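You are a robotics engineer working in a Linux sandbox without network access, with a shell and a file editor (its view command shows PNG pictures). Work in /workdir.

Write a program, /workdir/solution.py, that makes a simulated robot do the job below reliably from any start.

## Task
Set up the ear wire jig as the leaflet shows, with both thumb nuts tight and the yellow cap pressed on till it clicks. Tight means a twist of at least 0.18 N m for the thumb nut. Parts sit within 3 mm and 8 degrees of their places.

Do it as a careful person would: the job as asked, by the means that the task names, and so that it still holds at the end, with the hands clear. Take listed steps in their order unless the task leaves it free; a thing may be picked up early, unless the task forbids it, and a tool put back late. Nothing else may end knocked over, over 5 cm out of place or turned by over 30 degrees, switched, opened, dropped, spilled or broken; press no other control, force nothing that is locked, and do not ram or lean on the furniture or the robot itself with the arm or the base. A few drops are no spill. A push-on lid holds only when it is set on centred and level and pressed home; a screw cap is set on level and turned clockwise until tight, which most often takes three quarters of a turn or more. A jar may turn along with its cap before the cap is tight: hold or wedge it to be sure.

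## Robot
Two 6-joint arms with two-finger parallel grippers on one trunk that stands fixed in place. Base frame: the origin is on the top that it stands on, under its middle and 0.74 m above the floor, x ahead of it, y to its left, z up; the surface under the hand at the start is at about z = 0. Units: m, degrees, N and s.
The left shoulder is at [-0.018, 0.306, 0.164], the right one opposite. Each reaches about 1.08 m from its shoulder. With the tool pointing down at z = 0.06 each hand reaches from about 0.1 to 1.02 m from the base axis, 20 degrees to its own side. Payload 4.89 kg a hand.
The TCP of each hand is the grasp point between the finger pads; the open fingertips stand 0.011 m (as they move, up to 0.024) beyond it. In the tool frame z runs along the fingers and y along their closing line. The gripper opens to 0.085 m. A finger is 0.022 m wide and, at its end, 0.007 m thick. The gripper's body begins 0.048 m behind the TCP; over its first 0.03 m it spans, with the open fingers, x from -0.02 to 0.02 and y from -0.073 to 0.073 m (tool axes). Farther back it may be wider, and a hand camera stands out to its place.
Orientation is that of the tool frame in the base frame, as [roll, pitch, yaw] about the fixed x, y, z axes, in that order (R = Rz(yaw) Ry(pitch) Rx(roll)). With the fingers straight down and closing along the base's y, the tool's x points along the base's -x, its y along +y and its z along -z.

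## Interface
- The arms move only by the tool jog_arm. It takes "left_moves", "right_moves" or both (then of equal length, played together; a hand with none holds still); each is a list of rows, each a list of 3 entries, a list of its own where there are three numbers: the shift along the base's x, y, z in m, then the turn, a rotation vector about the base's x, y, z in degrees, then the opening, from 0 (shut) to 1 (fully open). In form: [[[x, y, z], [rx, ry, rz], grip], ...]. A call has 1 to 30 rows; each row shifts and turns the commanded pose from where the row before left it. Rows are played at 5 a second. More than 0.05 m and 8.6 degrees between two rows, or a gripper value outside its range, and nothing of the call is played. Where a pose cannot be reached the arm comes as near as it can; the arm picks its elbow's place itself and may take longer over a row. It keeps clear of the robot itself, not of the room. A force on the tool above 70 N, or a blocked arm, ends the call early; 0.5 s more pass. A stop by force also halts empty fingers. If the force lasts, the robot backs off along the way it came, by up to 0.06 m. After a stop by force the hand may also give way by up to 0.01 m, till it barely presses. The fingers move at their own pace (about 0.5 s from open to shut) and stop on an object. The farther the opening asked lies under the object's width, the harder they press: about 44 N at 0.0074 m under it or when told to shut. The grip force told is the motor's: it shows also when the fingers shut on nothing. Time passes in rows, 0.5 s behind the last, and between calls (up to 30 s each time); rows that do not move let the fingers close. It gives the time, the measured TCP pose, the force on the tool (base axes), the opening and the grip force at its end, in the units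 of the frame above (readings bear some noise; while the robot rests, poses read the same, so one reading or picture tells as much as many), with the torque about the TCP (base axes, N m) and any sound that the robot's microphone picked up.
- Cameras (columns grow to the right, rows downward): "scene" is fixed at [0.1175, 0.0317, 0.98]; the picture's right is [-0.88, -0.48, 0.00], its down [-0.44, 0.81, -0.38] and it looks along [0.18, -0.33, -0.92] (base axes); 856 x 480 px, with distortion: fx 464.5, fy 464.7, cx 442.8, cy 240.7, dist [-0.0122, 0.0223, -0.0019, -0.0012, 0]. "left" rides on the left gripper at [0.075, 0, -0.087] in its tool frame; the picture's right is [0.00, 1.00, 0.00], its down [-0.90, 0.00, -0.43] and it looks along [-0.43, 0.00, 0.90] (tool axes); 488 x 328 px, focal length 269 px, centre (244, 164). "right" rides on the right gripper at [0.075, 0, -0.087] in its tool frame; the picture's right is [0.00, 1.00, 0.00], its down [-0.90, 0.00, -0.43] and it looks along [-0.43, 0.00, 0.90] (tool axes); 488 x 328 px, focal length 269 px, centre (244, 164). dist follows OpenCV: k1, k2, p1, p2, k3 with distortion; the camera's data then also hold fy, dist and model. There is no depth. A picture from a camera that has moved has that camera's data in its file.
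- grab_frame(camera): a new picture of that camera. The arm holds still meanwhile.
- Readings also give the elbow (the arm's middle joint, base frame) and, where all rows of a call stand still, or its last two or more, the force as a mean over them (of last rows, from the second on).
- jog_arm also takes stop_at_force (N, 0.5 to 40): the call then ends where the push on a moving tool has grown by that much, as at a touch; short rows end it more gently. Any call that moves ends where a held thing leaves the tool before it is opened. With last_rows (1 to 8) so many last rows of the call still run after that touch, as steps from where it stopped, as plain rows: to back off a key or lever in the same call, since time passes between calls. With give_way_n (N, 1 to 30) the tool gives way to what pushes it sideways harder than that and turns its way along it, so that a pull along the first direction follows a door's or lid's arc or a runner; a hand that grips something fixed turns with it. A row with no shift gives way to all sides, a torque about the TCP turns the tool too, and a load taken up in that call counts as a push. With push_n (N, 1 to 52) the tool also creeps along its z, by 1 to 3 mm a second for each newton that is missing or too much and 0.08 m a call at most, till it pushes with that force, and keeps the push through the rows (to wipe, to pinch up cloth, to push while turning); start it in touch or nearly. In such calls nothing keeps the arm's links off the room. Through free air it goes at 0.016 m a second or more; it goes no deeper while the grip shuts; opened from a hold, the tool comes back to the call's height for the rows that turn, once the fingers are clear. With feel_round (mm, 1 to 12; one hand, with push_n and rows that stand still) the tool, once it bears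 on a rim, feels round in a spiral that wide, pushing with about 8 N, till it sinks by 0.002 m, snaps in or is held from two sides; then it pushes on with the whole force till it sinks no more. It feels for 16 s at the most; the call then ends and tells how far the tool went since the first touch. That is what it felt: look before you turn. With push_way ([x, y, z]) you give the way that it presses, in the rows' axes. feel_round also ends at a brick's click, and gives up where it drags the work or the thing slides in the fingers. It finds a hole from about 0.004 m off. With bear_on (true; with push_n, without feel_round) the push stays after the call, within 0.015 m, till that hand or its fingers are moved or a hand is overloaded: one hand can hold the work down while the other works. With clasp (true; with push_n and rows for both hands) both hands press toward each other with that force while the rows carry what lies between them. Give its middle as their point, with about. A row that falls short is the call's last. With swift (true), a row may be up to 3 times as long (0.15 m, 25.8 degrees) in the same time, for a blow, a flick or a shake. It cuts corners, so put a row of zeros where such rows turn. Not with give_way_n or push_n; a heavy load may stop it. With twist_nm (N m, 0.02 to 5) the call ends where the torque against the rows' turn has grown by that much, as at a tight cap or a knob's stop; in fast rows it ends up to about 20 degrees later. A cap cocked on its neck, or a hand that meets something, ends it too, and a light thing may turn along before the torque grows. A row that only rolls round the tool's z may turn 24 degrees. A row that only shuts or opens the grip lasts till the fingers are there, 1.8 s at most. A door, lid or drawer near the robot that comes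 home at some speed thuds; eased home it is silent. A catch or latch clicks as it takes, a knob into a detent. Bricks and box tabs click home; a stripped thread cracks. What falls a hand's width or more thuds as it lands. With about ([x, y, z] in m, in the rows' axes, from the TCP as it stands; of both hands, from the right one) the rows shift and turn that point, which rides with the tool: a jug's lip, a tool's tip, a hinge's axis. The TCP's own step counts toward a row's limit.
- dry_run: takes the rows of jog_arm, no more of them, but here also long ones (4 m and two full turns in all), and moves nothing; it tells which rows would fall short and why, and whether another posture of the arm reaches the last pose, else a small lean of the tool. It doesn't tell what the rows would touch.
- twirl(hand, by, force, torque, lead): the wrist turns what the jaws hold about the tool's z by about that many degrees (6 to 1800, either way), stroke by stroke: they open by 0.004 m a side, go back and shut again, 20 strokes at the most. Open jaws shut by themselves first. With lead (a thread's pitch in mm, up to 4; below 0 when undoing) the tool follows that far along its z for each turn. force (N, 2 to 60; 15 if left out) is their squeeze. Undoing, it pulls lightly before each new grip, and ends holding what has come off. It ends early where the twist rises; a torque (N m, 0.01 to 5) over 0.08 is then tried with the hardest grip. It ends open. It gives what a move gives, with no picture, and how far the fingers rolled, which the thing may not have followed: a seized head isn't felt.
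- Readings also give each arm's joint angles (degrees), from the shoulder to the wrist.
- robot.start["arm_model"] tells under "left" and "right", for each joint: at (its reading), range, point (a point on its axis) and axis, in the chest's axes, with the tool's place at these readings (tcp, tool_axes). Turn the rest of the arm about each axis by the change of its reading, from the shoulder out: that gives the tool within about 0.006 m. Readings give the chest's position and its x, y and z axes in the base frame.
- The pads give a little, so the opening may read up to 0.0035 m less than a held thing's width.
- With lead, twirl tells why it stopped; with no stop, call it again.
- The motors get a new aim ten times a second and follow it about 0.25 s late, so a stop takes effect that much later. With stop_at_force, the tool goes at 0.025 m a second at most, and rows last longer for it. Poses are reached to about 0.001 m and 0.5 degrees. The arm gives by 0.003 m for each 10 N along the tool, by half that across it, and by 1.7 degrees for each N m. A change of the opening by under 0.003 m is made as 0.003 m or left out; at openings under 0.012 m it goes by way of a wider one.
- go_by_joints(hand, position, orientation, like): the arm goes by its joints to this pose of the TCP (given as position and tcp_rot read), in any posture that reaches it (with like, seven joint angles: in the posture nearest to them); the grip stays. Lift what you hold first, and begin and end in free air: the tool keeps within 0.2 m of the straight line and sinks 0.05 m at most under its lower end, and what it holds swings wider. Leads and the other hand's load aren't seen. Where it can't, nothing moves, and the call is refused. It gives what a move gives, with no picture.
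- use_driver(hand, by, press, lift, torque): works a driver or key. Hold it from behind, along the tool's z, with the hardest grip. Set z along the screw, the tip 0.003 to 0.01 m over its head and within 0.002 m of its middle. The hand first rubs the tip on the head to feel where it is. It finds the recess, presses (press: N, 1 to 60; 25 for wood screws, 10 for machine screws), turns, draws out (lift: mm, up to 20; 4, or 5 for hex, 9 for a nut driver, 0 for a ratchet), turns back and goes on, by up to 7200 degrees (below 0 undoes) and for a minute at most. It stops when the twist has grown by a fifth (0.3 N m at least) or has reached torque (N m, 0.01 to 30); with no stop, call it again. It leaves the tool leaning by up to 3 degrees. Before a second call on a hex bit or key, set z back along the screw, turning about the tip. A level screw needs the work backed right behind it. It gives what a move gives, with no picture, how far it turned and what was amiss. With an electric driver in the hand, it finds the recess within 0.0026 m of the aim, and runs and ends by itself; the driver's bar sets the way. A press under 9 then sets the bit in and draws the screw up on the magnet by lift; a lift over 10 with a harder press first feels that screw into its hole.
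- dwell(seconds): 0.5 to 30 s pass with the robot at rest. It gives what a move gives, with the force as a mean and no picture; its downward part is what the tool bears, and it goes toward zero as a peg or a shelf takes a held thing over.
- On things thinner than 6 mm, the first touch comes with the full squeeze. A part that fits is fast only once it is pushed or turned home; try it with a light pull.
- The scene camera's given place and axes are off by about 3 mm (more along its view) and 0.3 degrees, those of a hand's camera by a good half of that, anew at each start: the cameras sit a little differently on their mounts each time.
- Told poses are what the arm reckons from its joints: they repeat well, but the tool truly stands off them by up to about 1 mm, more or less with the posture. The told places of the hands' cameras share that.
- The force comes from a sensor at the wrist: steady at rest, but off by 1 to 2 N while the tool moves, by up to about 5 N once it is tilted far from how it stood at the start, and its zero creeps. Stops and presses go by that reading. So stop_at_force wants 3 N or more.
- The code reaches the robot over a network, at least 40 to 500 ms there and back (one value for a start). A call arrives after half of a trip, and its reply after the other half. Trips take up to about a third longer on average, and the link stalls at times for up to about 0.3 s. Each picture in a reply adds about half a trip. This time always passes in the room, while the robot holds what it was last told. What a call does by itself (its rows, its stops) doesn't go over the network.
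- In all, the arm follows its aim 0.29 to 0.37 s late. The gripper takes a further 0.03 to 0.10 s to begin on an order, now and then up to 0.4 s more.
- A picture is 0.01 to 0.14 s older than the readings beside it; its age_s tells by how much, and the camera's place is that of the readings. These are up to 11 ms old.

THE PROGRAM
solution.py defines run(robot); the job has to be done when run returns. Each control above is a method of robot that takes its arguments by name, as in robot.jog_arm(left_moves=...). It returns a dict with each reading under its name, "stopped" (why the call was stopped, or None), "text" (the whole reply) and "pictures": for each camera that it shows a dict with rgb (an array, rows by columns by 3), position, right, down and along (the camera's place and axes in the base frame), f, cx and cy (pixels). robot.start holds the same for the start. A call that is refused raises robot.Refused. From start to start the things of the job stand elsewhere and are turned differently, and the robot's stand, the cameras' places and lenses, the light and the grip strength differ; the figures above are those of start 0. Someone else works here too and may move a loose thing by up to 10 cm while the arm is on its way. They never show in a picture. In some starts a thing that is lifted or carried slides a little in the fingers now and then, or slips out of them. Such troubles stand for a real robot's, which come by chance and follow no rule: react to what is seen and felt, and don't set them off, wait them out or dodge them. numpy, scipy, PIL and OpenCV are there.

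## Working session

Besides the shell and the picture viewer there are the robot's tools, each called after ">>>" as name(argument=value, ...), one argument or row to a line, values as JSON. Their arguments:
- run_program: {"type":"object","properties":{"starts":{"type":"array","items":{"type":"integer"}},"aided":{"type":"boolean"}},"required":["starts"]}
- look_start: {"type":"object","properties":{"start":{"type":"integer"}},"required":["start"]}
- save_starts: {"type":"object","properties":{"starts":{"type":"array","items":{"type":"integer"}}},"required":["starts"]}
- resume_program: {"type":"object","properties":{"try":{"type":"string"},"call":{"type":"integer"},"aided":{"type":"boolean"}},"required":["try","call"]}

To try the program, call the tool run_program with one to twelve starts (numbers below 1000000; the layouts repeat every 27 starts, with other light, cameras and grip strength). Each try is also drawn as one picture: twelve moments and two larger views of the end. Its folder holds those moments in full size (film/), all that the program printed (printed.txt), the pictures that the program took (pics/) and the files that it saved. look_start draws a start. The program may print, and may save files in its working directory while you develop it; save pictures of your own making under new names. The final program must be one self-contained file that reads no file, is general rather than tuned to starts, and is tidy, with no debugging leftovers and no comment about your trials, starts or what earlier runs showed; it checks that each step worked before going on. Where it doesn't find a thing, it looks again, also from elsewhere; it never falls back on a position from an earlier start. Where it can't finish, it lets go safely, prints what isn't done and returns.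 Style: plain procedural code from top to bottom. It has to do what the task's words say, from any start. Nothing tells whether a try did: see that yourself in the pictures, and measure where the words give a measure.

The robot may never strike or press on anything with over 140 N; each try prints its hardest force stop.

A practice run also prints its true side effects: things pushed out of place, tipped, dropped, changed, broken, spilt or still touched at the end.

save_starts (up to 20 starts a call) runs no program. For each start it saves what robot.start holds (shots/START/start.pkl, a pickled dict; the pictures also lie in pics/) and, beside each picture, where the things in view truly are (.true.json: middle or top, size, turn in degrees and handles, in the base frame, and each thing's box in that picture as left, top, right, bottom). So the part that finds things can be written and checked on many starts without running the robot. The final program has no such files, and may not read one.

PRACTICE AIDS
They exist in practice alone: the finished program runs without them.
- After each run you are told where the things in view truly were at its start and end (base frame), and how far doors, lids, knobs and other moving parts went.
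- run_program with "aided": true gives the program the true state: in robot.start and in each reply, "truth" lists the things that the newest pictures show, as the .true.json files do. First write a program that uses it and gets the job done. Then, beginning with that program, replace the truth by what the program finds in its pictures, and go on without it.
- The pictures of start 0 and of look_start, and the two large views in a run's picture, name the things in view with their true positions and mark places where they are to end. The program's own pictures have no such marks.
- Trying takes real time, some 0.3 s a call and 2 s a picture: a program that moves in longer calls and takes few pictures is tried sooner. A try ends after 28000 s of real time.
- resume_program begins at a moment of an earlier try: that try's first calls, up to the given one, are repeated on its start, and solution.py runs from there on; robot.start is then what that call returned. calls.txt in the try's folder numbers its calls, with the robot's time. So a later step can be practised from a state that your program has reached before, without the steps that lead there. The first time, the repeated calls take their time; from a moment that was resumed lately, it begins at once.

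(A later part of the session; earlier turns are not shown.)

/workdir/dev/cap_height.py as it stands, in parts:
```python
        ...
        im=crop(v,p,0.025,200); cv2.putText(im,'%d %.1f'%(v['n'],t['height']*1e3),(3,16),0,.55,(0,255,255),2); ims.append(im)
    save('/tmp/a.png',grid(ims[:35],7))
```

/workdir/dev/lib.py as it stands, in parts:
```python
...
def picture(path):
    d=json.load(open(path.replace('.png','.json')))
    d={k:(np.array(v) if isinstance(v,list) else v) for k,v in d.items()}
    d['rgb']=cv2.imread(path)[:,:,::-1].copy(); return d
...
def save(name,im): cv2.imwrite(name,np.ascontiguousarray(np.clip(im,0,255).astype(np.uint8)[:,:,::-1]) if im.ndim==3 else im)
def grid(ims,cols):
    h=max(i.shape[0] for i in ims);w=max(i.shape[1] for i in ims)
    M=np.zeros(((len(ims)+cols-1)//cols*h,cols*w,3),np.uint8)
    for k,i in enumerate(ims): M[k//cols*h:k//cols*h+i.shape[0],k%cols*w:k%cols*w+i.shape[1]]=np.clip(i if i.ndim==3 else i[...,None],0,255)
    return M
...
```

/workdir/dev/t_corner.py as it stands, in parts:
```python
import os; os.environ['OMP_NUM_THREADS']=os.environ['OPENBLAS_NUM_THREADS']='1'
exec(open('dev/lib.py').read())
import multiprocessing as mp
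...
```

```bash
cd /workdir && cat dev/src/g_parts.py
```

```text
# ---------------------------------------------------------------- finding the parts

RESTING = np.array([0.003, 0.003, 0.0002, 0.001, 0.001, 0.2])
LEANING = np.array([0.01, 0.01, 0.01, 0.2, 0.2, 0.2])


def thing_at(kind, T, score=1.0):
    return dict(kind=kind, pose=T, solids=placed(T, KINDS[kind]["solids"]), score=score)


def middle_of(thing):
    return thing["solids"][0][0][:3, 3]


def colour_of(thing):
    return KINDS[thing["kind"]]["colour"]


def score_of(thing):
    """How sure a thing is, with a leaning toward upright poses."""
    return thing["score"] + 0.04 * thing["pose"][2, 2]


def jig_so_far(s):
    """The solids of the plate, the rack and the parts that are in their seats."""
    return s["fixtures"][:2] + solids_of(s["seated"])


def grown(solids, by):
    return [(T, half + by, is_round) for T, half, is_round in solids]


def paint(s, view):
    """Add masks to a view: where loose parts can show, the bare bench, and each of the parts' colours."""
    height, width = view["open"].shape
    rays = rays_through(view, np.mgrid[1.5:width:4, 1.5:height:4].T)
    bench, jig, screens = (first_hit(solids, view["eye"][:3, 3], rays) for solids in (
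        s["room"][:1], s["fixtures"] + solids_of(s["seated"]), view["screens"] + s["leaflet"] + s["room"][1:]))
    for name, mask in (("free", np.minimum(bench, jig) < screens), ("bare", bench < np.minimum(jig, screens))):
        mask = cv2.resize(np.uint8(mask), (width, height), interpolation=cv2.INTER_NEAREST)
        view[name] = cv2.erode(mask & view["open"], np.ones((7, 7)))
    image = cv2.GaussianBlur(view["image"], (0, 0), 0.6) + 2
    if view["bare"].sum() > 10000:
        s["bench colour"] = np.median(image[view["bare"] > 0], axis=0)
    red, green, blue = np.moveaxis(image / s["bench colour"], 2, 0)
    light = (red + green + blue) / 3
    metre = view["f"] / view["eye"][2, 3]

    def against(operation, size):
        return light / cv2.morphologyEx(light, operation, np.ones((int(size * metre) | 1,) * 2))

    pit = against(cv2.MORPH_CLOSE, 0.009) < 0.62
    grey = (green > 0.72 * red) & (blue > 0.72 * green) & (blue < 1.6 * red)
    pale = grey & (blue > 0.97 * red) & (light > 0.5)
    view["bright"] = np.uint8(pale & (against(cv2.MORPH_OPEN, 0.028) > 1.24))
    # The plate is often as bright as the roller, which then shows only as an island bounded by edges.
    even = np.uint8(pale & (cv2.morphologyEx(np.log(light), cv2.MORPH_GRADIENT, np.ones((2, 2))) < 0.07))
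    even = cv2.erode(even, np.ones((2, 2)), anchor=(0, 0))
    _, labels, stats, _ = cv2.connectedComponentsWithStats(even, connectivity=4)
    island = cv2.dilate(np.uint8(stats[:, 2:4].max(1) < 0.03 * metre)[labels], np.ones((5, 5)))
    view["colours"] = {name: np.uint8(mask) & view["free"] for name, mask in dict(
        blue=(blue > 1.7 * red) & (blue > 0.25),
        red=green < 0.55 * red,
        gold=(blue < np.interp(light, [1.1, 1.6], [0.63, 0.88]) * green) & (green > 0.62 * red) & ~pit,
        black=grey & (against(cv2.MORPH_CLOSE, 0.028) < 0.55),
        white=view["bright"] & (island | view["bare"])).items()}


def likeness(s, thing, views):
    """How well the views show a thing's colour just where it would be: 0 to 1, None if it is out of sight."""
    kind, body = KINDS[thing["kind"]], thing["solids"][:1]
    top = middle_of(thing)[2] + (np.abs(body[0][0][2, :3]) * body[0][1]).max()
    scores, weights = [], []
    for view in views:
        eye = view["eye"][:3, 3]
        if not sample(view["free"], pixels(view, middle_of(thing))[None, None]):
            continue
        across = np.linalg.svd([middle_of(thing) - eye])[2][1:] * (length(body[0][1]) + 0.004)
        spots = middle_of(thing) + np.mgrid[-1:1:40j, -1:1:40j].T @ across
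        at, rays = pixels(view, spots), spots - eye
        depth, around = first_hit(body, eye, rays), first_hit(grown(body, 0.004), eye, rays) < np.inf
        inside = depth < np.inf
        hits = eye + np.where(inside, depth, 0)[..., None] * rays
        counted = around & (sample(view["free"], at) > 0) & ~(inside & (first_hit(jig_so_far(s), eye, rays) < depth))
        share = (counted & inside).sum() / inside.sum()
        if kind["colour"] == "white":
            counted &= ~inside | (hits[..., 2] > top - 0.003)
        if kind["pinned"]:
            inside &= first_hit(thing["solids"][1:], eye, rays) > depth
        for x, y, radius, z in kind["bores"]:
            inside &= length(hits - apply(thing["pose"], np.array([x, y, z]) * MM)) > radius * MM
        if share > 0.5:
            masks = [view["colours"][kind["colour"]]] + [view["bright"]] * (kind["colour"] == "white")
            scores.append(max((counted & inside & shown).sum() / max(1, (counted & (inside | shown)).sum())
                              for shown in (sample(mask, at) > 0 for mask in masks)))
            weights.append(share ** 2 / length(middle_of(thing) - eye))
    return np.average(scores, weights=weights) if scores else None


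def part_edges(kind):
    drawing = KINDS[kind]
    return lambda eye: outline(drawing["solids"], drawing["bores"], eye, 0.0015 if drawing["round"] else 0.003)


def groove_vote(view, T):
    """Above zero if a view shows the grey groove across a wire guide's top, below zero if the top is plain."""
    spots = apply(T, np.mgrid[-6:6.1:0.5, -7:7.1, 12:13].T[0] * MM)
    if angle_between(view["eye"][:3, 3] - T[:3, 3], T[:3, 2]) > 72 or not in_sight(view, spots[:, 12]).all():
        return 0
    red, _, blue = sample(view["image"], pixels(view, spots), cv2.INTER_LINEAR).mean(0).T + 2
    contrast = (red / blue)[6:-6].max() - (red / blue)[[0, -1]].max()
    return min(contrast - 0.08, 0.2) * (contrast > -0.04)


def pin_vote(view, T, kind):
    """Above zero if a view shows a part's colour hidden where its pin would stand before its head."""
    eye, spots = view["eye"][:3, 3], apply(T, np.linspace(0, 0.0135, 12)[:, None] * UP)
    depth = first_hit(grown(placed(T, KINDS[kind]["solids"][:1]), -MM), eye, spots - eye)
    free, shown = (sample(mask, pixels(view, spots)[None])[0]
                   for mask in (view["free"], view["colours"][KINDS[kind]["colour"]]))
    return (free * (0.2 - shown))[(depth > 1) & (depth < np.inf)].sum()


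def right_way_round(kind, T, views):
    """A part's pose, turned over if several views show that its groove or its pin is on the other side."""
    if len(views) > 1 and kind == "wire guide":
        return max(T, T @ pose(z=0.012, roll=180), key=lambda each: sum(groove_vote(view, each) for view in views))
    if len(views) > 1 and KINDS[kind]["pinned"]:
        over = T @ pose(z=2 * KINDS[kind]["solids"][0][0][2, 3], roll=180)
        votes = np.array([pin_vote(view, over, kind) for view in views])
        if (votes > 0).sum() > 1 and votes.sum() > max(0, sum(pin_vote(view, T, kind) for view in views)):
            return over
    return T


def can_be_there(s, thing):
    """Whether a thing is clear of all that is fixed.  Only a pin may be sunk, in the rack or a hole of the plate."""
    tip = apply(inverse(s["jig"]), thing["pose"][:3, 3])
    at_a_hole = distance(RACK, tip) < 0 or length(np.array([*HOLES.values()]) * MM - tip[:2]).min() < 0.004
    rim = rim_points(thing["solids"][:1] if KINDS[thing["kind"]]["pinned"] and at_a_hole else thing["solids"])
    return min(distance(solid, rim).min() for solid in PEDESTAL + s["room"] + s["fixtures"][:2]) > -0.004


def refined(s, thing, views, spread=RESTING, reaches=(5, 3.5, 2.5, 1.5)):
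    """A thing fitted to the edges in the nearest views, and scored by its edges and colour, if it can be there."""
    views = [view for view in views if in_sight(view, middle_of(thing)[None], s["room"] + s["leaflet"])[0]]
    views = sorted(views, key=lambda view: length(view["eye"][:3, 3] - middle_of(thing)))[:4]
    T, _, support = fit(views, part_edges(thing["kind"]), thing["pose"], spread, reaches, jig_so_far(s))
    thing = thing_at(thing["kind"], right_way_round(thing["kind"], T, views))
    return dict(thing, score=np.sqrt(can_be_there(s, thing) * support * (likeness(s, thing, views) or 0)))


def polished(s, thing, views, spread=RESTING):
    """The best of several fits that begin a little beside a thing's pose."""
    for _ in range(3):
        about = pose(*middle_of(thing))
        turn = 0.003 / length(rim_points(thing["solids"]) - middle_of(thing)).max()
        steps = np.diag([0.003] * 3 + [turn] * 3)[spread > 0.002]
        starts = [about @ nudge(step) @ inverse(about) @ thing["pose"] for step in np.vstack([steps, -steps])]
        best = max((refined(s, thing_at(thing["kind"], T), views, spread) for T in starts), key=score_of)
        if best["score"] < thing["score"] + 0.03:
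            break
        thing = best
    return thing


def rests(kind, yaws):
    """The poses in which a part can rest on a level top at z = 0."""
    if KINDS[kind]["round"]:
        turns = [pose(), pose(pitch=180)] + [pose(pitch=90, yaw=yaw) for yaw in yaws]
    else:
        turns = [pose(yaw=yaw) for yaw in yaws]
    return [shifted(T, -part_balls(kind, T)[:, 2].min() * UP) for T in turns]


def level_under(s, point):
    return max(0.0, 0.1 - first_hit(jig_so_far(s), np.r_[point[:2], 0.1], -UP[None])[0])


def centroid(view, kind, T):
    """The middle of the patch that a part's coloured body makes in a view."""
    rim = rim_points(placed(T, KINDS[kind]["solids"][:1]))
    moments = cv2.moments(cv2.convexHull(np.float32(pixels(view, rim))))
    return np.array([moments["m10"], moments["m01"]]) / moments["m00"]


def stretch(view, spots):
    """The heading, in degrees, and the length of a patch."""
    flat = on_level(view, spots, 0.01)[:, :2]
    x, y = np.linalg.eigh(np.cov(flat.T))[1][:, 1]
    return np.degrees(np.arctan2(y, x)), np.ptp(flat @ [x, y])


def identify(s, view, spots, colour, views):
    """The part, at rest on a level top, that best explains a patch in a view, going by all the views."""
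    heading, extent = stretch(view, spots)
    guesses = []
    for kind, drawing in KINDS.items():
        if drawing["colour"] != colour or not 0.3 < extent / (2 * length(drawing["solids"][0][1])) < 2.5:
            continue
        for T in rests(kind, heading + (np.arange(0, 360, 30) if drawing["round"] else np.r_[-5:6:5, 175:186:5])):
            body, whole = (T @ drawing["solids"][0][0])[:3, 3], part_balls(kind, T)[:, :3].mean(0)
            may_sink = T[2, 2] > 0.9 and drawing["pinned"]
            for level, sunk in [(0, 0), (PLATE_TOP, 0), (0.032, 0)] + [(PLATE_TOP, 0.014)] * bool(may_sink):
                middle, top = (on_level(view, spots.mean(0), level - sunk + body[2] * n) for n in (1, 2))
                if abs(level_under(s, middle - body + whole) - level) < 0.004:
                    guess = shifted(T, middle - body)
                    shifts = [middle - on_level(view, centroid(view, kind, guess), middle[2])]
                    # Of a white part, often the top alone stands out.
                    shifts += [(top - middle) * [1, 1, 0]] if colour == "white" else []
                    guesses += [thing_at(kind, shifted(guess, shift)) for shift in shifts]
    hunch = None
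    for some, least in (([view], 0.4), (views, 0.3)):
        scores = np.array([likeness(s, guess, some) or 0 for guess in guesses])
        hunch = dict(guesses[scores.argmax()], score=scores.max() / 2) if guesses else hunch
        guesses = [guesses[i] for i in np.argsort(-scores) if scores[i] > max(least, scores.max() - 0.2)]
    found = sorted((refined(s, guess, views) for guess in guesses[:12]), key=score_of)
    if found and 0.35 < found[-1]["score"] < 0.8:
        found = [polished(s, thing, views) for thing in found[-1 if len(views) > 4 else -4:]]
    return max(found, key=score_of, default=hunch)


def identify_askew(s, view, spots, kind, views):
    """The pose of a part that best explains a patch, if it may lean or lie on anything."""
    body = KINDS[kind]["solids"][:1]
    if KINDS[kind]["round"]:
        turns = [pose(pitch=np.degrees(np.arccos(z)), yaw=137.5 * i) for i, z in enumerate(np.linspace(1, -1, 50))]
    else:
        turns = [pose(roll=roll, pitch=pitch, yaw=stretch(view, spots)[0])
                 for roll in range(0, 360, 45) for pitch in (-15, 0, 15, 90, 165, 180, 195)]
    guesses = []
    for T in turns:
        things = [thing_at(kind, shifted(T, on_level(view, spots.mean(0), height) - (T @ body[0][0])[:3, 3]))
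                  for height in np.arange(0.007, 0.055, 0.006)]
        guesses.append(max((dict(thing, score=likeness(s, thing, views) or 0) for thing in things), key=score_of))
    least = max(0.35, max(guess["score"] for guess in guesses) - 0.25)
    found = []
    for guess in guesses:
        if guess["score"] > least:
            T = fit(views, lambda eye: outline(body, [], eye), guess["pose"], LEANING, (7, 4), jig_so_far(s))[0]
            found.append(refined(s, guess if KINDS[kind]["round"] else thing_at(kind, T), views, LEANING))
    found = [polished(s, thing, views, LEANING) for thing in sorted(found, key=score_of)[-3:]]
    return max(found, key=score_of, default=None)


def patches(s, views):
    """The patches of colour in the views, as (view, pixels, colour), the best seen first."""
    found = []
    for view in views:
        inner = cv2.erode(view["free"], np.ones((5, 5)), borderValue=0)
        for colour, mask in view["colours"].items():
            count, labels, stats, centres = cv2.connectedComponentsWithStats(
                cv2.morphologyEx(mask, cv2.MORPH_OPEN, np.ones((3, 3))))
            for label in range(1, count):
                place = on_level(view, centres[label], 0.01)
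                depth = (place - view["eye"][:3, 3]) @ view["eye"][:3, 2]
                if stats[label, 4] * (depth / view["f"]) ** 2 > 9e-5 and length(place - s["jig"][:3, 3]) < 0.56:
                    spots = np.argwhere(labels == label)
                    rank = length(place - view["eye"][:3, 3]) + (not inner[tuple(spots.T)].all())
                    found.append((rank + 2 * (colour in ("black", "white")), view, spots[:, ::-1], colour))
    return [patch[1:] for patch in sorted(found, key=lambda patch: patch[0])]


def covers(things, view, spots):
    solids = grown(solids_of(things), 0.003)
    rays = rays_through(view, spots[::len(spots) // 50 + 1])
    return (first_hit(solids, view["eye"][:3, 3], rays) < np.inf).mean() > 0.6


def gap_between(thing, other):
    """The gap between two things, going by their rims and middles; below zero where they overlap."""
    return min(distance(solid, np.vstack([rim_points(b["solids"]), middle_of(b)])).min()
               for a, b in ((thing, other), (other, thing)) for solid in a["solids"])


def enter(s, thing):
    """List a thing as loose, unless its place is better explained by one that is listed."""
    rivals = [other for other in s["loose"] if gap_between(thing, other) < -0.0035]
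    if all(thing["score"] > other["score"] for other in rivals):
        s["loose"] = without(s["loose"], rivals) + [thing]


def take_stock(s, views):
    """Bring the list of loose things up to date with new views.  What is no part is kept as a stranger."""
    for view in views:
        paint(s, view)
    doubtful = []
    for thing in list(s["loose"]):
        score = likeness(s, thing, views)
        if score is not None and score < 0.65:
            doubtful.append(thing)
            thing["score"] = min(thing["score"], (thing["score"] + score) / 2)
            if score < 0.3:
                s["loose"] = without(s["loose"], [thing])
    for name in ("strangers", "hunches"):
        s[name] = [thing for thing in s[name]
                   if not any(in_sight(view, middle_of(thing)[None], margin=40)[0] for view in views)]
    unknown = []
    for view, spots, colour in patches(s, views):
        known = [thing for thing in without(s["loose"], doubtful) + s["seated"]
                 if colour in (colour_of(thing), "black", "white")]
        if not covers(known, view, spots):
            thing = identify(s, view, spots, colour, views)
            if thing and thing["score"] > 0.5:
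                enter(s, thing)
                continue
            if thing:
                s["hunches"].append(thing)
            if colour != "white" and view["bare"][tuple(spots.T[::-1])].mean() > 0.9:
                unknown.append((view, spots))
    for view, spots in unknown:
        (x, y), size, yaw = cv2.minAreaRect(np.float32(on_level(view, spots, 0.008)[:, :2] / MM))
        if min(size) > 12 and not covers(s["loose"] + s["strangers"], view, spots):
            box = pose(x * MM, y * MM, 0.007, yaw=yaw), np.r_[size, 14] * MM / 2, False
            s["strangers"].append(dict(solids=[box]))


def survey(s, views=()):
    """Look the whole bench over, each time from other places."""
    views, turn = list(views), next(s["turns"])
    lean, side, away, near = [(0, None, 0.3, -0.16), (28, 90, 0.3, -0.2), (15, 270, 0.36, -0.12)][turn % 3]
    ys = np.linspace(0.3, -0.3, 4) if turn == 0 else np.linspace(0.42, -0.3, 5)
    for x, y in [(0.1, y) for y in ys] + [(near, y) for y in ys[::-1]]:
        with contextlib.suppress(NoWay):
            views.append(look_at(s, apply(s["jig"], [x, y, 0.01]), away, lean, side))
    take_stock(s, views)


def look_round(s, thing, lean=28, views=()):
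    """Add two close views of a thing, from new sides, to some views."""
    rim = rim_points(thing["solids"])
    point, away = (rim.min(0) + rim.max(0)) / 2, 0.18 + 0.4 * np.ptp(rim, axis=0).max()
    for _ in range(2):
        views = [*views, look_at(s, point, away, lean, unlike=views)]
        paint(s, views[-1])
    return views


def examine(s, thing, kind):
    """Look closely at where a thing was seen, and list anew what lies there.

    If nothing sure is seen at rest there, more views are taken, and a part of that kind is sought in any pose.
    """
    def here(point):
        return length((point - middle_of(thing))[:2]) < 0.035

    views = []
    for _ in range(2):
        views = look_round(s, thing, views=views)
        s["loose"] = [other for other in s["loose"] if gap_between(thing, other) > -0.0035]
        take_stock(s, views)
        again = refined(s, thing, views)
        if again["score"] > 0.5:
            enter(s, again)
        best = max((other["score"] for other in s["loose"]
                    if here(middle_of(other)) and colour_of(other) == KINDS[kind]["colour"]), default=0.45)
        if best > 0.76:
            return
    near = [(view, spots) for view, spots, colour in patches(s, views)
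            if colour == KINDS[kind]["colour"] and here(on_level(view, spots.mean(0), middle_of(thing)[2]))]
    for view, spots in near[:2]:
        askew = identify_askew(s, view, spots, kind, views)
        if askew and askew["score"] > best + 0.06:
            best = askew["score"]
            enter(s, askew)


def among(thing, places):
    return sum(length((middle_of(thing) - place)[:2]) < 0.03 for place in places)


def trust(s, thing):
    """How sure a thing is one of the jig's parts: less so where a grip has failed, or far off among other work."""
    far_off = np.interp(length(middle_of(thing) - s["jig"][:3, 3]), [0.38, 0.44], [0, 0.12])
    return thing["score"] - far_off - min(0.04 * among(thing, s["tried"]), 0.16)


def find(s, kind):
    """A loose part of a kind, freshly seen from close by.  The longer the search, the less sure it has to be."""
    def turn(thing):
        on_the_jig = distance(s["fixtures"][0], middle_of(thing)) < 0.025
        return -trust(s, thing) - (on_the_jig and trust(s, thing) > 0.7)

    ever = []
    for least in (0.69, 0.65, 0.61, 0.57, 0.54):
        lately = []
        for looks_left in range(8, -1, -1):
            things = sorted((thing for thing in s["loose"] if thing["kind"] == kind), key=turn)
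            leads = [thing for thing in things if not among(thing, lately)]
            for thing in without(things, leads):
                if trust(s, thing) > (0.75 if leads and looks_left else least):
                    return thing
            leads += sorted((thing for thing in s["loose"] + s["hunches"] if colour_of(thing) == KINDS[kind]["colour"]
                             and 0.2 < trust(s, thing) < 0.75 and not among(thing, ever)), key=turn)
            if not leads or not looks_left:
                break
            lately.append(middle_of(leads[0]))
            ever.append(middle_of(leads[0]))
            leads[0]["score"] = min(leads[0]["score"], 0.5)
            with contextlib.suppress(NoWay):
                examine(s, leads[0], kind)
        survey(s)
    raise Lost(f"no {kind} was found")
```

```bash
cd /workdir && cat dev/src/b_drawings.py
```

```text
# ---------------------------------------------------------------- drawings

# The jig's frame lies on the bench under the plate's middle: x to the far side, y to the left.
PLATE_TOP = 0.020
PLATE = block(-69, 69, -110, 110, 0, 20)
RACK = block(-59, 51, -312.5, -177.5, 0, 20)
HOLES = {row + str(i + 1): (x, 34 - 34 * i) for row, x in (("A", 8), ("B", -26)) for i in range(4)}
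POSTS = [drum(21, 82, 3, 20, 43), drum(-47, 82, 3, 20, 43), drum(47, 34, 5, 20, 40),
         drum(56.8, -45, 3, 20, 27), drum(37.2, -45, 3, 20, 27)]
LUGS = [block(-21, 3, -132, 132, 0, 2.5), drum(-9, 122, 5, 0, 6), drum(-9, -122, 5, 0, 6),
        block(-81, 73, -256, -234, 0, 2.5), drum(-70, -245, 5, 0, 6), drum(62, -245, 5, 0, 6)]
BENCH = block(-390, 414, -410, 1400, -100, 0)
CLUTTER = block(-2000, 2000, -2000, 2000, -100, 36)
# Two walls, the window's sill and frame, and the stand of the next work place.
WALLS = [block(-2000, 2000, -900, -425, -800, 2000), block(414, 900, -900, 2000, -800, 2000),
         block(-2000, -204, -500, -197, 256, 293), block(-2000, -225, -500, -340, 256, 2000),
         block(205, 450, 490, 930, 0, 275)]

# The leaflet's frame lies in the middle of its foot, x up its face and z out of it.
LEAFLET_LEAN = 61.5
LEAFLET = block(0, 300, -211, 211, -8, 0)
LEAFLET_ROOM = block(-4, 305, -215, 215, -12, 2)
LEAFLET_STAND = block(70, 195, -215, 215, 0, 120)

# Each part stands on z = 0 of its own frame and looks the same after a turn by repeat degrees.  Its
# first solid has its colour.  Bores are (x, y, radius, z of the mouth).  Holds, the places to grip it
# by, are (x, z, roll, yaw, width, height, cost).  It meets its seat entry mm before it is home, and
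# stands proud by so many mm until it is fastened.
PIN = drum(0, 0, 3.9, 0, 13.5)
KINDS = {
    "wire guide": dict(
        colour="blue", round=False, repeat=180, pinned=False, entry=23, proud=0,
        solids=[block(-50, 50, -12, 12, 0, 12)],
        bores=[(x, 0, 3.6, z) for x in (-34, 34) for z in (0, 12)],
        holds=[(x, 6, 0, 0, 24, 12, x / 50) for x in (0, 18, 36)] + [(x, 6, 90, 0, 12, 24, 1) for x in (0, 22)]),
    "thumb nut": dict(
        colour="gold", round=True, repeat=15, pinned=False, entry=11, proud=6,
        solids=[drum(0, 0, 12.6, 4.4, 15), drum(0, 0, 7, 0, 4.4)],
        bores=[(0, 0, 3.3, 0), (0, 0, 3.3, 15)], holds=[(0, 9.5, 0, 0, 25.5, 11, 0)]),
    "bending lever": dict(
        colour="red", round=False, repeat=360, pinned=False, entry=20, proud=0,
        solids=[block(104.5, 164, -7.5, 7.5, 0, 15.5), block(10, 104.5, -6, 6, 0, 12),
                drum(0, 0, 12, 0, 12), drum(45, 0, 3, 12, 26)],
        bores=[(0, 0, 5.4, 0), (0, 0, 5.4, 12)],
        holds=[(x, 6, 0, 0, 12, 12, abs(x - 60) / 40) for x in (32, 45, 60, 74, 88)]
        + [(45, 19, 0, 90, 6, 14, 2), (62, 6, 90, 0, 12, 12, 1), (88, 6, 90, 0, 12, 12, 1)]),
    "pivot cap": dict(
        colour="gold", round=True, repeat=15, pinned=False, entry=8, proud=2,
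        solids=[drum(0, 0, 10.6, 1, 11.8), drum(0, 0, 9.3, 11.8, 14.2), drum(0, 0, 9.7, 0, 1)],
        bores=[(0, 0, 5, 0)], holds=[(0, 6.2, 0, 0, 22, 12, 0)]),
    "nylon roller": dict(
        colour="white", round=True, repeat=15, pinned=False, entry=14, proud=0,
        solids=[drum(0, 0, 9.9, 0, 14)],
        bores=[(0, 0, 3.4, 0), (0, 0, 3.4, 14)], holds=[(0, 7, 0, 0, 20, 14, 0)]),
    "small former": dict(
        colour="red", round=True, repeat=15, pinned=True, entry=14, proud=0,
        solids=[drum(0, 0, 10.8, 13.5, 33.3), PIN], bores=[], holds=[(0, 24, 0, 0, 22, 19, 0)]),
    "large former": dict(
        colour="gold", round=True, repeat=15, pinned=True, entry=14, proud=0,
        solids=[drum(0, 0, 16.7, 13.5, 33.5), PIN], bores=[], holds=[(0, 24, 0, 0, 34, 19, 0)]),
    "stop peg": dict(
        colour="black", round=True, repeat=15, pinned=True, entry=14, proud=0,
        solids=[drum(0, 0, 6.3, 13.5, 32.8), PIN], bores=[], holds=[(0, 24, 0, 0, 13, 19, 0)]),
}

# What the leaflet shows, in its order: each part and its seat in the jig's frame.
STEPS = [
    ("wire guide", pose(-0.013, 0.082, 0.020)),
    ("thumb nut", pose(0.021, 0.082, 0.032)),
    ("thumb nut", pose(-0.047, 0.082, 0.032)),
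    ("bending lever", pose(0.047, 0.034, 0.020, yaw=-90)),
    ("pivot cap", pose(0.047, 0.034, 0.032)),
    ("nylon roller", pose(0.047, -0.011, 0.032)),
] + [(kind, pose(*np.array(HOLES[hole]) * MM, 0.006)) for kind, hole in (
    ("small former", "A2"), ("large former", "B3"),
    ("stop peg", "B1"), ("stop peg", "A4"), ("stop peg", "B4"))]
```

```bash
cd /workdir && python - <<'E'
exec(open('dev/lib.py').read())
ims=[]
for n in (190,201,204,237,240,244,247,250,253,256,259,263,268):
    im=picture(f'runs/050_start252/pics/{n:03d}_right.png')['rgb']; im=cv2.resize(im,None,fx=.7,fy=.7,interpolation=cv2.INTER_AREA); cv2.putText(im,str(n),(4,18),0,.6,(0,255,255),2); ims.append(im)
P=sorted(int(os.path.basename(p).split('_')[0]) for p in glob.glob('runs/050_start252/pics/*_right.png'))
for n in [n for n in P if n>268][:7]:
    im=picture(f'runs/050_start252/pics/{n:03d}_right.png')['rgb']; im=cv2.resize(im,None,fx=.7,fy=.7,interpolation=cv2.INTER_AREA); cv2.putText(im,str(n),(4,18),0,.6,(0,255,255),2); ims.append(im)
save('/tmp/a.png',grid(ims,4))
E
```

```text
(no output)
```

View /tmp/a.png

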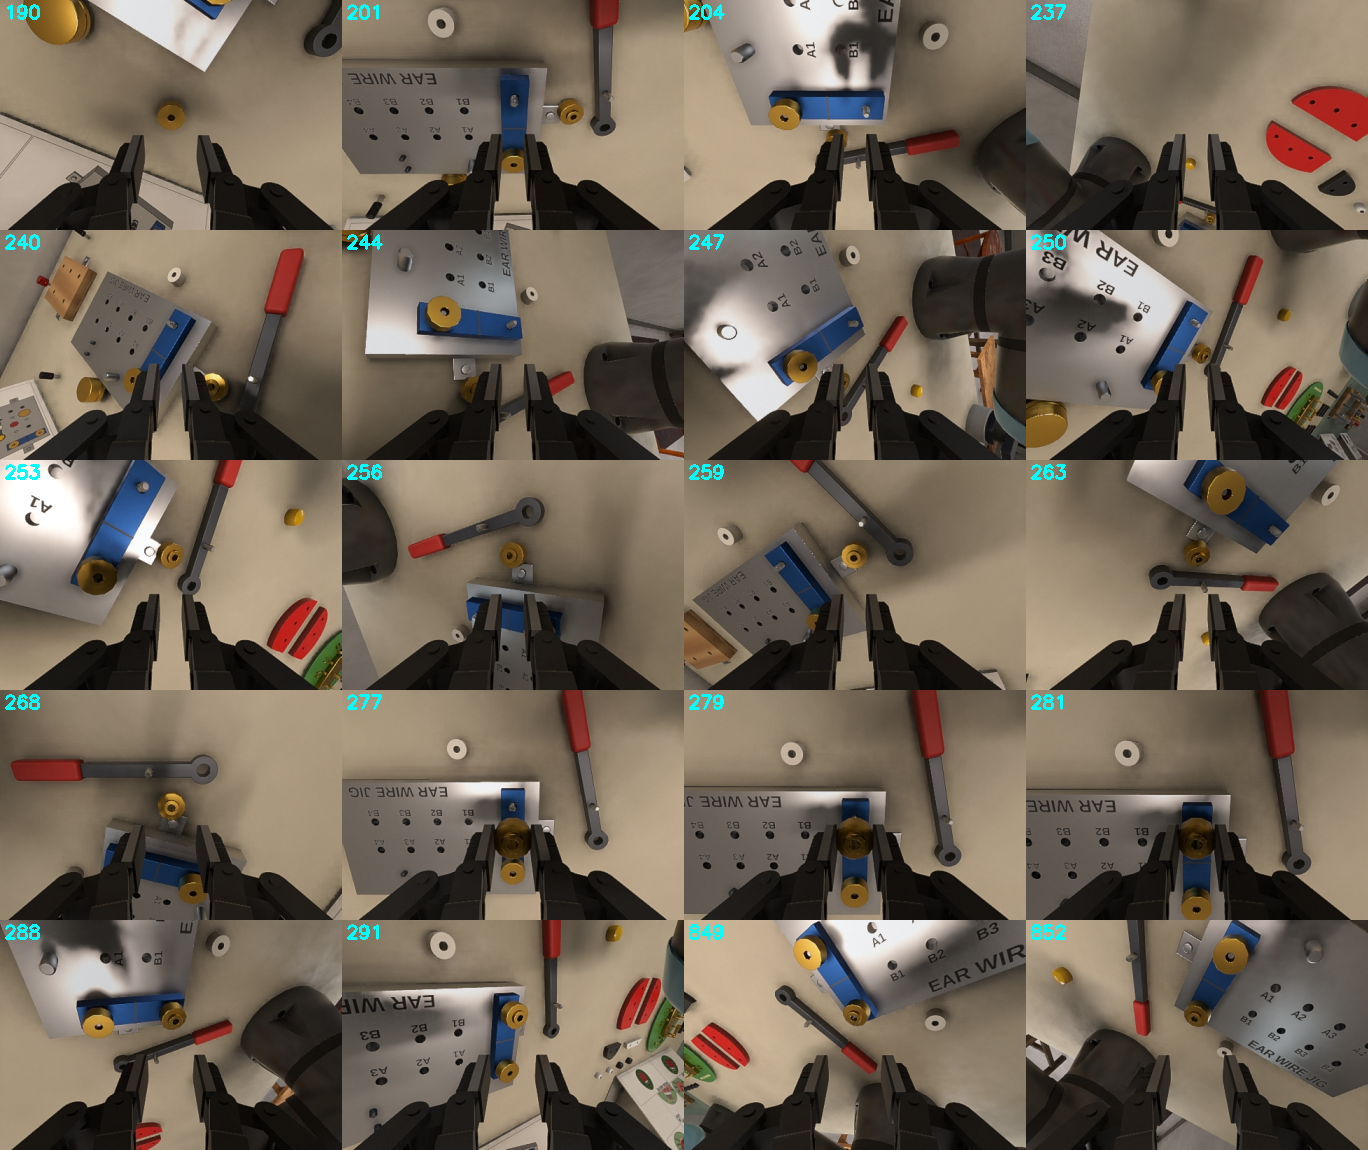

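```bash
cd /workdir && cat dev/src/e_camera.py; ls -la /tmp/*.pkl dev/*.pkl 2>/dev/null; cat dev/mkdrops.py; cat dev/t_drops.py; ls runs | sed 's/_.*//' | uniq -c | tr '\n' ' '
```

```text
# ---------------------------------------------------------------- the hand camera


def pixels(view, points):
    """Where points lie in a view, in array coordinates."""
    local = (points - view["eye"][:3, 3]) @ view["eye"][:3, :3]
    return view["f"] * local[..., :2] / np.maximum(local[..., 2:], 0.01) + view["centre"]


def rays_through(view, at):
    flat = (np.asarray(at, float) - view["centre"]) / view["f"]
    return flat @ view["eye"][:3, :2].T + view["eye"][:3, 2]


def on_level(view, at, height):
    """The points at a height that are seen at these pixels."""
    rays = rays_through(view, at)
    return view["eye"][:3, 3] + rays * (height - view["eye"][2, 3]) / np.minimum(rays[..., 2:], -1e-6)


def sample(image, at, mode=cv2.INTER_NEAREST):
    """An image's values at rows of pixels; zero outside of it."""
    return cv2.remap(image, np.float32(at), None, mode)


def arm_solids(T):
    """The arm's links as round solids, a little larger than they are."""
    solids = []
    for a, b, radius in arm_at(joints_for(T))[1][:6]:
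        middle = pose(*(a + b) / 2)
        middle[:3, :3] = np.linalg.svd([b - a])[2][::-1].T
        solids.append((middle, np.array([radius, radius, length(b - a) / 2 + radius]) + 0.008, True))
    return solids


def told_pose(picture):
    T = pose(*picture["position"])
    T[:3, :3] = Rotation.from_matrix(np.c_[picture["right"], picture["down"], picture["along"]]).as_matrix()
    return T


def make_view(s, picture):
    """A picture with its camera's pose and a mask of where the hand is not in the way."""
    told = told_pose(picture)
    view = dict(told=told, eye=told @ s["mount"], f=picture["f"], tool=told @ inverse(s["camera"]),
                centre=np.array([picture["cx"], picture["cy"]]) - 0.5,
                image=cv2.GaussianBlur(np.float32(picture["rgb"]), (0, 0), 0.6),
                open=np.ones(picture["rgb"].shape[:2], np.uint8),
                screens=arm_solids(s["tool"]) + PEDESTAL + TRUNK)
    balls = hand_balls(s["width"])
    rim = np.vstack([np.eye(3), -np.eye(3)])
    for side, (near, far) in itertools.product((-1, 1), ((-0.026, 1), (-0.08, -0.005))):
        some = balls[(side * balls[:, 1] >= 0) & (balls[:, 2] > near) & (balls[:, 2] < far)]
        at = pixels(view, apply(s["tool"], (some[:, None, :3] + some[:, None, 3:] * rim).reshape(-1, 3)))
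        cv2.fillConvexPoly(view["open"], cv2.convexHull(np.int32(np.round(at))), 0)
    return view


def snap(s):
    return make_view(s, s["robot"].grab_frame(camera="right")["pictures"]["right"])


def look_at(s, point, away, lean=0, side=None, yaw=None, unlike=()):
    """Take a picture of a point from about that far away, and lean degrees off straight above.

    Where it can, the camera stands on the given side of the point (a bearing in degrees), with the
    tool at the given yaw, and sees the point from another direction than the views in unlike did.
    """
    stands = [(0, 0)] + list(itertools.product((15, 28, 40), range(0, 360, 30)))
    leans, sides, yaws, aways = np.array([(*stand, turn, away * more) for stand in stands
                                          for turn in range(0, 360, 30) for more in (1, 1.3)]).T
    bearing = np.radians(sides)
    tipped = Rotation.from_rotvec(leans[:, None] * np.c_[-np.sin(bearing), np.cos(bearing), 0 * bearing], degrees=True)
    toward = tipped.apply(UP)
    T = np.tile(np.eye(4), (len(leans), 1, 1))
    T[:, :3, :3] = (tipped * Rotation.from_euler("yz", np.c_[0 * yaws + 199, yaws], degrees=True)).as_matrix()
    T[:, :3, 3] = point + aways[:, None] * toward - T[:, :3, :3] @ CAMERA_AT
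    cost = length((joints_for(T) - joints_for(s["aim"])) * JOINT_WEIGHTS)
    cost += np.abs(leans - lean) / 25 + 3 * (aways / away - 1)
    for wanted, offered in ((side, sides), (yaw, yaws)):
        if wanted is not None:
            cost += np.abs((offered - wanted + 180) % 360 - 180) / 30
    for view in unlike:
        cost += np.maximum(0, 1 - angle_between(toward, view["eye"][:3, 3] - point) / 35) * 4
    screens = PEDESTAL + TRUNK + s["room"][1:] + s["leaflet"]
    for spot in apply(pose(*point), [(0, 0, 0), (0.02, 0, 0), (-0.02, 0, 0), (0, 0.02, 0), (0, -0.02, 0)]):
        cost += first_hit(screens, spot, toward) < aways
    for some in np.array_split(np.argsort(cost), 15):
        hand, arm = clearance(s, T[some], max(s["opening"], s["width"]), obstacles(s) + [CLUTTER], s["held"])
        for i in some[(hand > 0.02) & (arm > 0.008)][:8]:
            if first_hit(arm_solids(T[i]), point, toward[i:i + 1])[0] > aways[i] and travel(s, T[i]):
                return snap(s)
    raise NoWay("there is no way to get a look")


def outline(solids, bores, eye, spacing=0.002):
    """Points and tangents along the edges of solids and of their bores that are seen from the eye."""
    points, tangents = [], []

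    def line(a, b):
        count = int(length(b - a) / spacing) + 1
        points.append(a + (b - a) * (np.arange(count)[:, None] + 0.5) / count)
        tangents.append(np.tile(unit(b - a), (count, 1)))

    def ring(T, radius, z):
        a = np.linspace(0, 2 * np.pi, max(12, int(2 * np.pi * radius / spacing)), endpoint=False)
        points.append(apply(T, np.c_[radius * np.cos(a), radius * np.sin(a), z + 0 * a]))
        tangents.append(np.c_[-np.sin(a), np.cos(a), 0 * a] @ T[:3, :3].T)

    for T, half, is_round in solids:
        if is_round:
            x, y, _ = (eye - T[:3, 3]) @ T[:3, :3]
            for sign in (-1, 1):
                ring(T, half[0], sign * half[2])
                if np.hypot(x, y) > half[0]:
                    a = np.arctan2(y, x) + sign * np.arccos(half[0] / np.hypot(x, y))
                    line(*apply(T, [(np.cos(a), np.sin(a), z) * half for z in (-1, 1)]))
        else:
            for axis, u, v in itertools.product(range(3), (-1, 1), (-1, 1)):
                line(*apply(T, np.roll([[-1, u, v], [1, u, v]], axis, 1) * half))
    for x, y, radius, z in bores:
        ring(shifted(np.eye(4), [x * MM, y * MM, 0]), radius * MM, z * MM)
    points, tangents = np.vstack(points), np.vstack(tangents)
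    rays = unit(points - eye)
    aside = 0.003 * unit(np.cross(rays, tangents))
    depths = first_hit(solids, eye, np.array([rays, rays + aside, rays - aside]))
    joint = sum(distance(solid, points) < 0.002 for solid in solids) > 1
    seen = (depths[0] > length(points - eye) - 0.0005) & (np.abs((rays * tangents).sum(1)) < 0.96)
    seen &= ~joint | np.isinf(depths[1:]).any(0)
    return points[seen], tangents[seen]


def nearest_edges(view, points, tangents, reach):
    """For outline points: the picture's normals, how far along them an edge lies, and its strength."""
    at = pixels(view, points)
    normals = unit(pixels(view, points + 1e-4 * tangents) - at) @ [[0, -1], [1, 0]]
    steps = np.arange(-reach - 1, reach + 1.1, 0.5)
    profile = sample(view["image"], at[:, None] + steps[:, None] * normals[:, None], cv2.INTER_CUBIC)
    slope = length(profile[:, 2:] - profile[:, :-2])
    before, here, after = slope[:, :-2], slope[:, 1:-1], slope[:, 2:]
    peaks = here * (here > before) * (here >= after) * np.exp(-0.85 * (steps[2:-2] / reach) ** 2)
    best = np.arange(len(at)), peaks.argmax(1)
    bend = np.minimum(before[best] - 2 * here[best] + after[best], -1e-6)
    return normals, steps[2:-2][best[1]] + 0.25 * (before[best] - after[best]) / bend, peaks[best]


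def in_sight(view, points, screens=(), margin=4):
    """Which points are in the picture, with neither the robot nor one of the screens before them."""
    around = margin * np.array([(0, 0), (1, 0), (-1, 0), (0, 1), (0, -1)])
    eye = view["eye"][:3, 3]
    clear = first_hit(view["screens"] + list(screens), eye, unit(points - eye)) > length(points - eye) - 0.001
    return clear & sample(view["open"], pixels(view, points)[:, None] + around).all(1)


def sighting(view, edges, T, reach, screens):
    """Compare an outline with a view.

    For the points with an edge nearby: how they move across it as the shape and the camera shift
    and turn, how far off it they are, and their normals.  Last, how many points are in sight.
    """
    axes, eye = view["eye"][:3, :3], view["eye"][:3, 3]
    points, tangents = edges(apply(inverse(T), eye))
    points, tangents = apply(T, points), tangents @ T[:3, :3].T
    seen = in_sight(view, points, screens, reach + 1.5)
    normals, misses, strength = nearest_edges(view, points, tangents, reach)
    local = (points - eye) @ axes
    slope = np.c_[normals, -(normals * local[:, :2]).sum(1) / local[:, 2]] * view["f"] / local[:, 2:]
    push = slope @ axes.T
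    slopes = np.c_[push, np.cross(points - T[:3, 3], push), -slope, -np.cross(local, slope)]
    used = seen & (strength > 4)
    return slopes[used], misses[used], normals[used], seen.sum()


def solve(slopes, misses, guess, reach):
    """Least squares for unknowns of about unit size, with ever less weight on outliers."""
    for scale in np.geomspace(reach, 0.3 * reach, 4):
        weighted = slopes.T / (1 + ((misses - slopes @ guess) / scale) ** 2)
        guess = np.linalg.solve(weighted @ slopes + np.eye(len(guess)), weighted @ misses)
    return guess


def fit(views, edges, T, spread, reaches, screens=(), mount_spread=np.zeros(6)):
    """Move a shape, and perhaps the camera on its mount, till its outline lies on the pictures' edges.

    edges(eye) gives the outline in the shape's frame.  The spreads tell how far off each of three
    shifts and three turns may be.  Returns the pose, the mount's change, and the share of the
    outline that has an edge under it.
    """
    spreads = np.r_[spread, mount_spread]
    change, found, mount = np.zeros(12), T, np.eye(4)
    for reach in reaches:
        sightings = [sighting(dict(view, eye=view["eye"] @ mount), edges, found, reach, screens) for view in views]
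        if not any(len(misses) for _, misses, _, _ in sightings):
            return found, mount, 0.0
        slopes = np.vstack([each[0] for each in sightings]) * spreads
        misses = np.concatenate([each[1] for each in sightings]) + slopes @ change
        before, change = change, solve(slopes, misses, change, reach)
        step, mount = nudge((change * spreads)[:6]), nudge((change * spreads)[6:])
        found = shifted(T, step[:3, 3])
        found[:3, :3] = step[:3, :3] @ T[:3, :3]
    on_edge = 0
    for slopes, misses, normals, _ in sightings:
        # Each view may be off by a pixel of its own, as the arm's poses are.
        misses = misses - slopes * spreads @ (change - before)
        shift = solve(normals, misses, np.zeros(2), reaches[-1])
        on_edge += (np.abs(misses - normals @ shift / max(1, length(shift))) < 0.6).sum()
    return found, mount, on_edge / sum(each[3] for each in sightings)


-rw-r--r-- 1 agent agent   1016193 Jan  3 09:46 /tmp/a.pkl
-rw-r--r-- 1 agent agent    610414 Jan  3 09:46 /tmp/b.pkl
-rw-r--r-- 1 agent agent     14165 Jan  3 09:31 /tmp/det0.pkl
-rw-r--r-- 1 agent agent     15276 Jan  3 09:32 /tmp/det1.pkl
-rw-r--r-- 1 agent agent     14008 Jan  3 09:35 /tmp/det10.pkl
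-rw-r--r-- 1 agent agent     14790 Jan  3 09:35 /tmp/det11.pkl
-rw-r--r-- 1 agent agent     14633 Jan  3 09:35 /tmp/det12.pkl
-rw-r--r-- 1 agent agent     15744 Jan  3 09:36 /tmp/det13.pkl
-rw-r--r-- 1 agent agent     14242 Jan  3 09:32 /tmp/det14.pkl
-rw-r--r-- 1 agent agent     14183 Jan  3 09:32 /tmp/det15.pkl
-rw-r--r-- 1 agent agent     14556 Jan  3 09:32 /tmp/det16.pkl
-rw-r--r-- 1 agent agent     15353 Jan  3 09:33 /tmp/det17.pkl
-rw-r--r-- 1 agent agent     13854 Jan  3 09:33 /tmp/det18.pkl
-rw-r--r-- 1 agent agent     14399 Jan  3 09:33 /tmp/det19.pkl
-rw-r--r-- 1 agent agent     14417 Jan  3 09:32 /tmp/det2.pkl
-rw-r--r-- 1 agent agent     14008 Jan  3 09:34 /tmp/det20.pkl
-rw-r--r-- 1 agent agent     15649 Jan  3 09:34 /tmp/det21.pkl
-rw-r--r-- 1 agent agent     13306 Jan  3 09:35 /tmp/det22.pkl
-rw-r--r-- 1 agent agent     15510 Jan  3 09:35 /tmp/det23.pkl
-rw-r--r-- 1 agent agent     14556 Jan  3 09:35 /tmp/det24.pkl
-rw-r--r-- 1 agent agent     15682 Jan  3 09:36 /tmp/det25.pkl
-rw-r--r-- 1 agent agent     14165 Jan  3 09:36 /tmp/det26.pkl
-rw-r--r-- 1 agent agent     14633 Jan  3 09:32 /tmp/det3.pkl
-rw-r--r-- 1 agent agent     13463 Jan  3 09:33 /tmp/det4.pkl
-rw-r--r-- 1 agent agent     15041 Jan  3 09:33 /tmp/det5.pkl
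-rw-r--r-- 1 agent agent     14008 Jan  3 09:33 /tmp/det6.pkl
-rw-r--r-- 1 agent agent     14633 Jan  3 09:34 /tmp/det7.pkl
-rw-r--r-- 1 agent agent     16058 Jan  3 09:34 /tmp/det8.pkl
-rw-r--r-- 1 agent agent     14479 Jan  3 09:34 /tmp/det9.pkl
-rw-r--r-- 1 agent agent 142632539 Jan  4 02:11 /tmp/drops.pkl
-rw-r--r-- 1 agent agent     42503 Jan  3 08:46 /tmp/dry.pkl
-rw-r--r-- 1 agent agent     10962 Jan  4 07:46 /tmp/s228.pkl
-rw-r--r-- 1 agent agent    227948 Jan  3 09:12 dev/truth27.pkl
exec(open('/workdir/dev/lib.py').read())
import re
D=[]
for f in sorted(glob.glob('/workdir/runs/020_*')):
    L={v['n']:v for v in load_run(f)}
    for l in open(f+'/log.txt'):
        m=re.search(r'DROP (\S+) (\[.*?\]) (\[.*\])',l)
        if m:
            kind=m[1].replace('_',' ');ns=eval(m[2]);c=np.array(eval(m[3]))
            tr=[t for t in true_things(L[ns[-1]]['truth']) if t['name']==kind and length(t['centre']-c)<.05]
            if not tr: print('lost',f[-3:],kind); continue
            t=min(tr,key=lambda t:length(t['centre']-c))
            D.append(dict(run=f[-3:],kind=kind,true=t,views=[L[n] for n in ns],moved=length(t['centre']-c)))
pickle.dump(D,open('/tmp/drops.pkl','wb'))
for k in KINDS: print(k,[(i,d['true']['tilt'],int(d['true']['foot_top_z'][0]*1000))+(('moved',) if d['moved']>.002 else ()) for i,d in enumerate(D) if d['kind']==k])
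for run,kind,c,tilt in ((124,'nylon roller',(0.312,-0.284,0.027),0),(124,'stop peg',(0.278,-0.245,0.037),0),(124,'pivot cap',(0.298,-0.239,0.028),0),(124,'small former',(0.291,-0.415,0.011),90),(129,'small former',(0.372,-0.387,0.031),90),(129,'thumb nut',(0.311,-0.465,0.028),0),(129,'pivot cap',(0.302,-0.514,0.030),90)):
    f=f'/workdir/runs/020_start{run}';L={v['n']:v for v in load_run(f)}
    m=[re.search(r'DROP (\S+) (\[.*?\]) (\[.*\])',l) for l in open(f+'/log.txt') if 'DROP '+kind.replace(' ','_') in l][-1]
    D.append(dict(run=run,kind=kind,true=dict(centre=c,tilt=tilt),views=[L[n] for n in eval(m[2])]))
pickle.dump(D,open('/tmp/drops.pkl','wb'))
# identification of dropped parts: far views then two close views
exec(open('/workdir/dev/lib.py').read())
from multiprocessing import Pool
D=pickle.load(open('/tmp/drops.pkl','rb'))
def centre(t):
    r=rim_points(KINDS[t['kind']]['solids']); return apply(t['pose'],(r.min(0)+r.max(0))/2)
def one(i):
    d=D[i];V=[restore(v) for v in d['views']];s=V[0][0];views=[w for _,w in V];c=np.array(d['true']['centre']);t0=time.process_time()
    s['sought']=d['kind']
    out=f"{i} {d['kind'].split()[-1] if 'former' not in d['kind'] else d['kind'][:5]} tilt {d['true']['tilt']}:"
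    for vs in (views[:2],views[2:4]):
        near=sorted([t for t in s['loose']+s['hunches'] if KINDS[t['kind']]['colour']==KINDS[d['kind']]['colour'] and length(middle_of(t)-c)<(.1 if 'lever' in d['kind'] else .03)],key=lambda t:-t['score'])
        if vs[0] is views[2] and near:
            global look_round
            def look_round(s,thing,lean=28,views=(),A=views):
                vs=A[2:4+len(views)]
                for v in vs: paint(s,v)
                return vs
            examine(s,near[0],d['kind']); out+=' ex'
        else: take_stock(s,vs)
        near=sorted([t for t in s['loose'] if length(centre(t)-c)<.02],key=lambda t:length(centre(t)-c))[:1]
        out+=' |'+''.join(f" {'' if t['kind']==d['kind'] else t['kind']} {t['score']:.2f} {length(centre(t)-c)*1000:.1f}mm {angle_between(t['pose'][:3,2],UP):.0f}" for t in near)
    good=near and near[0]['kind']==d['kind'] and near[0]['score']>.68 and length(centre(near[0])-c)<.0025 and min(abs(angle_between(near[0]['pose'][:3,2],UP)-x) for x in [d['true']['tilt']]+[180-d['true']['tilt']]*(d['kind']=='nylon roller'))<7
    return out+f' {time.process_time()-t0:.0f}s',good,[crop(v,c,.035 if KINDS[d['kind']]['round'] else .1,170,near*(k==1)) for k,v in enumerate(views[2:4])]
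ids=[int(x) for x in sys.argv[1:]] or range(len(D))
R=Pool(2).map(one,ids,1);ims=[]
for i,(o,g,im) in zip(ids,R):
    if not g or sys.argv[1:]:
        print(o); cv2.putText(im[0],str(i),(2,14),0,.5,(255,255,0));ims+=im
print(sum(bool(g) for _,g,_ in R),'good of',len(R))
if ims: save('/tmp/a.png',grid(ims,8))
      1 003       1 004       1 005       1 006       1 007       1 008       1 009       1 010       3 011      12 012      12 013       3 014       1 015      11 016      10 017       1 018       1 019       7 020      10 021       1 022       8 023       8 024      10 025       1 026       1 027       1 028       1 029       1 030       1 031       1 032       1 033       1 034       1 035       1 036      12 037       1 038       1 039       1 040       1 041      12 042       1 043       1 044       1 045       1 046       1 047       1 048      12 049      12 050       1 051 
```

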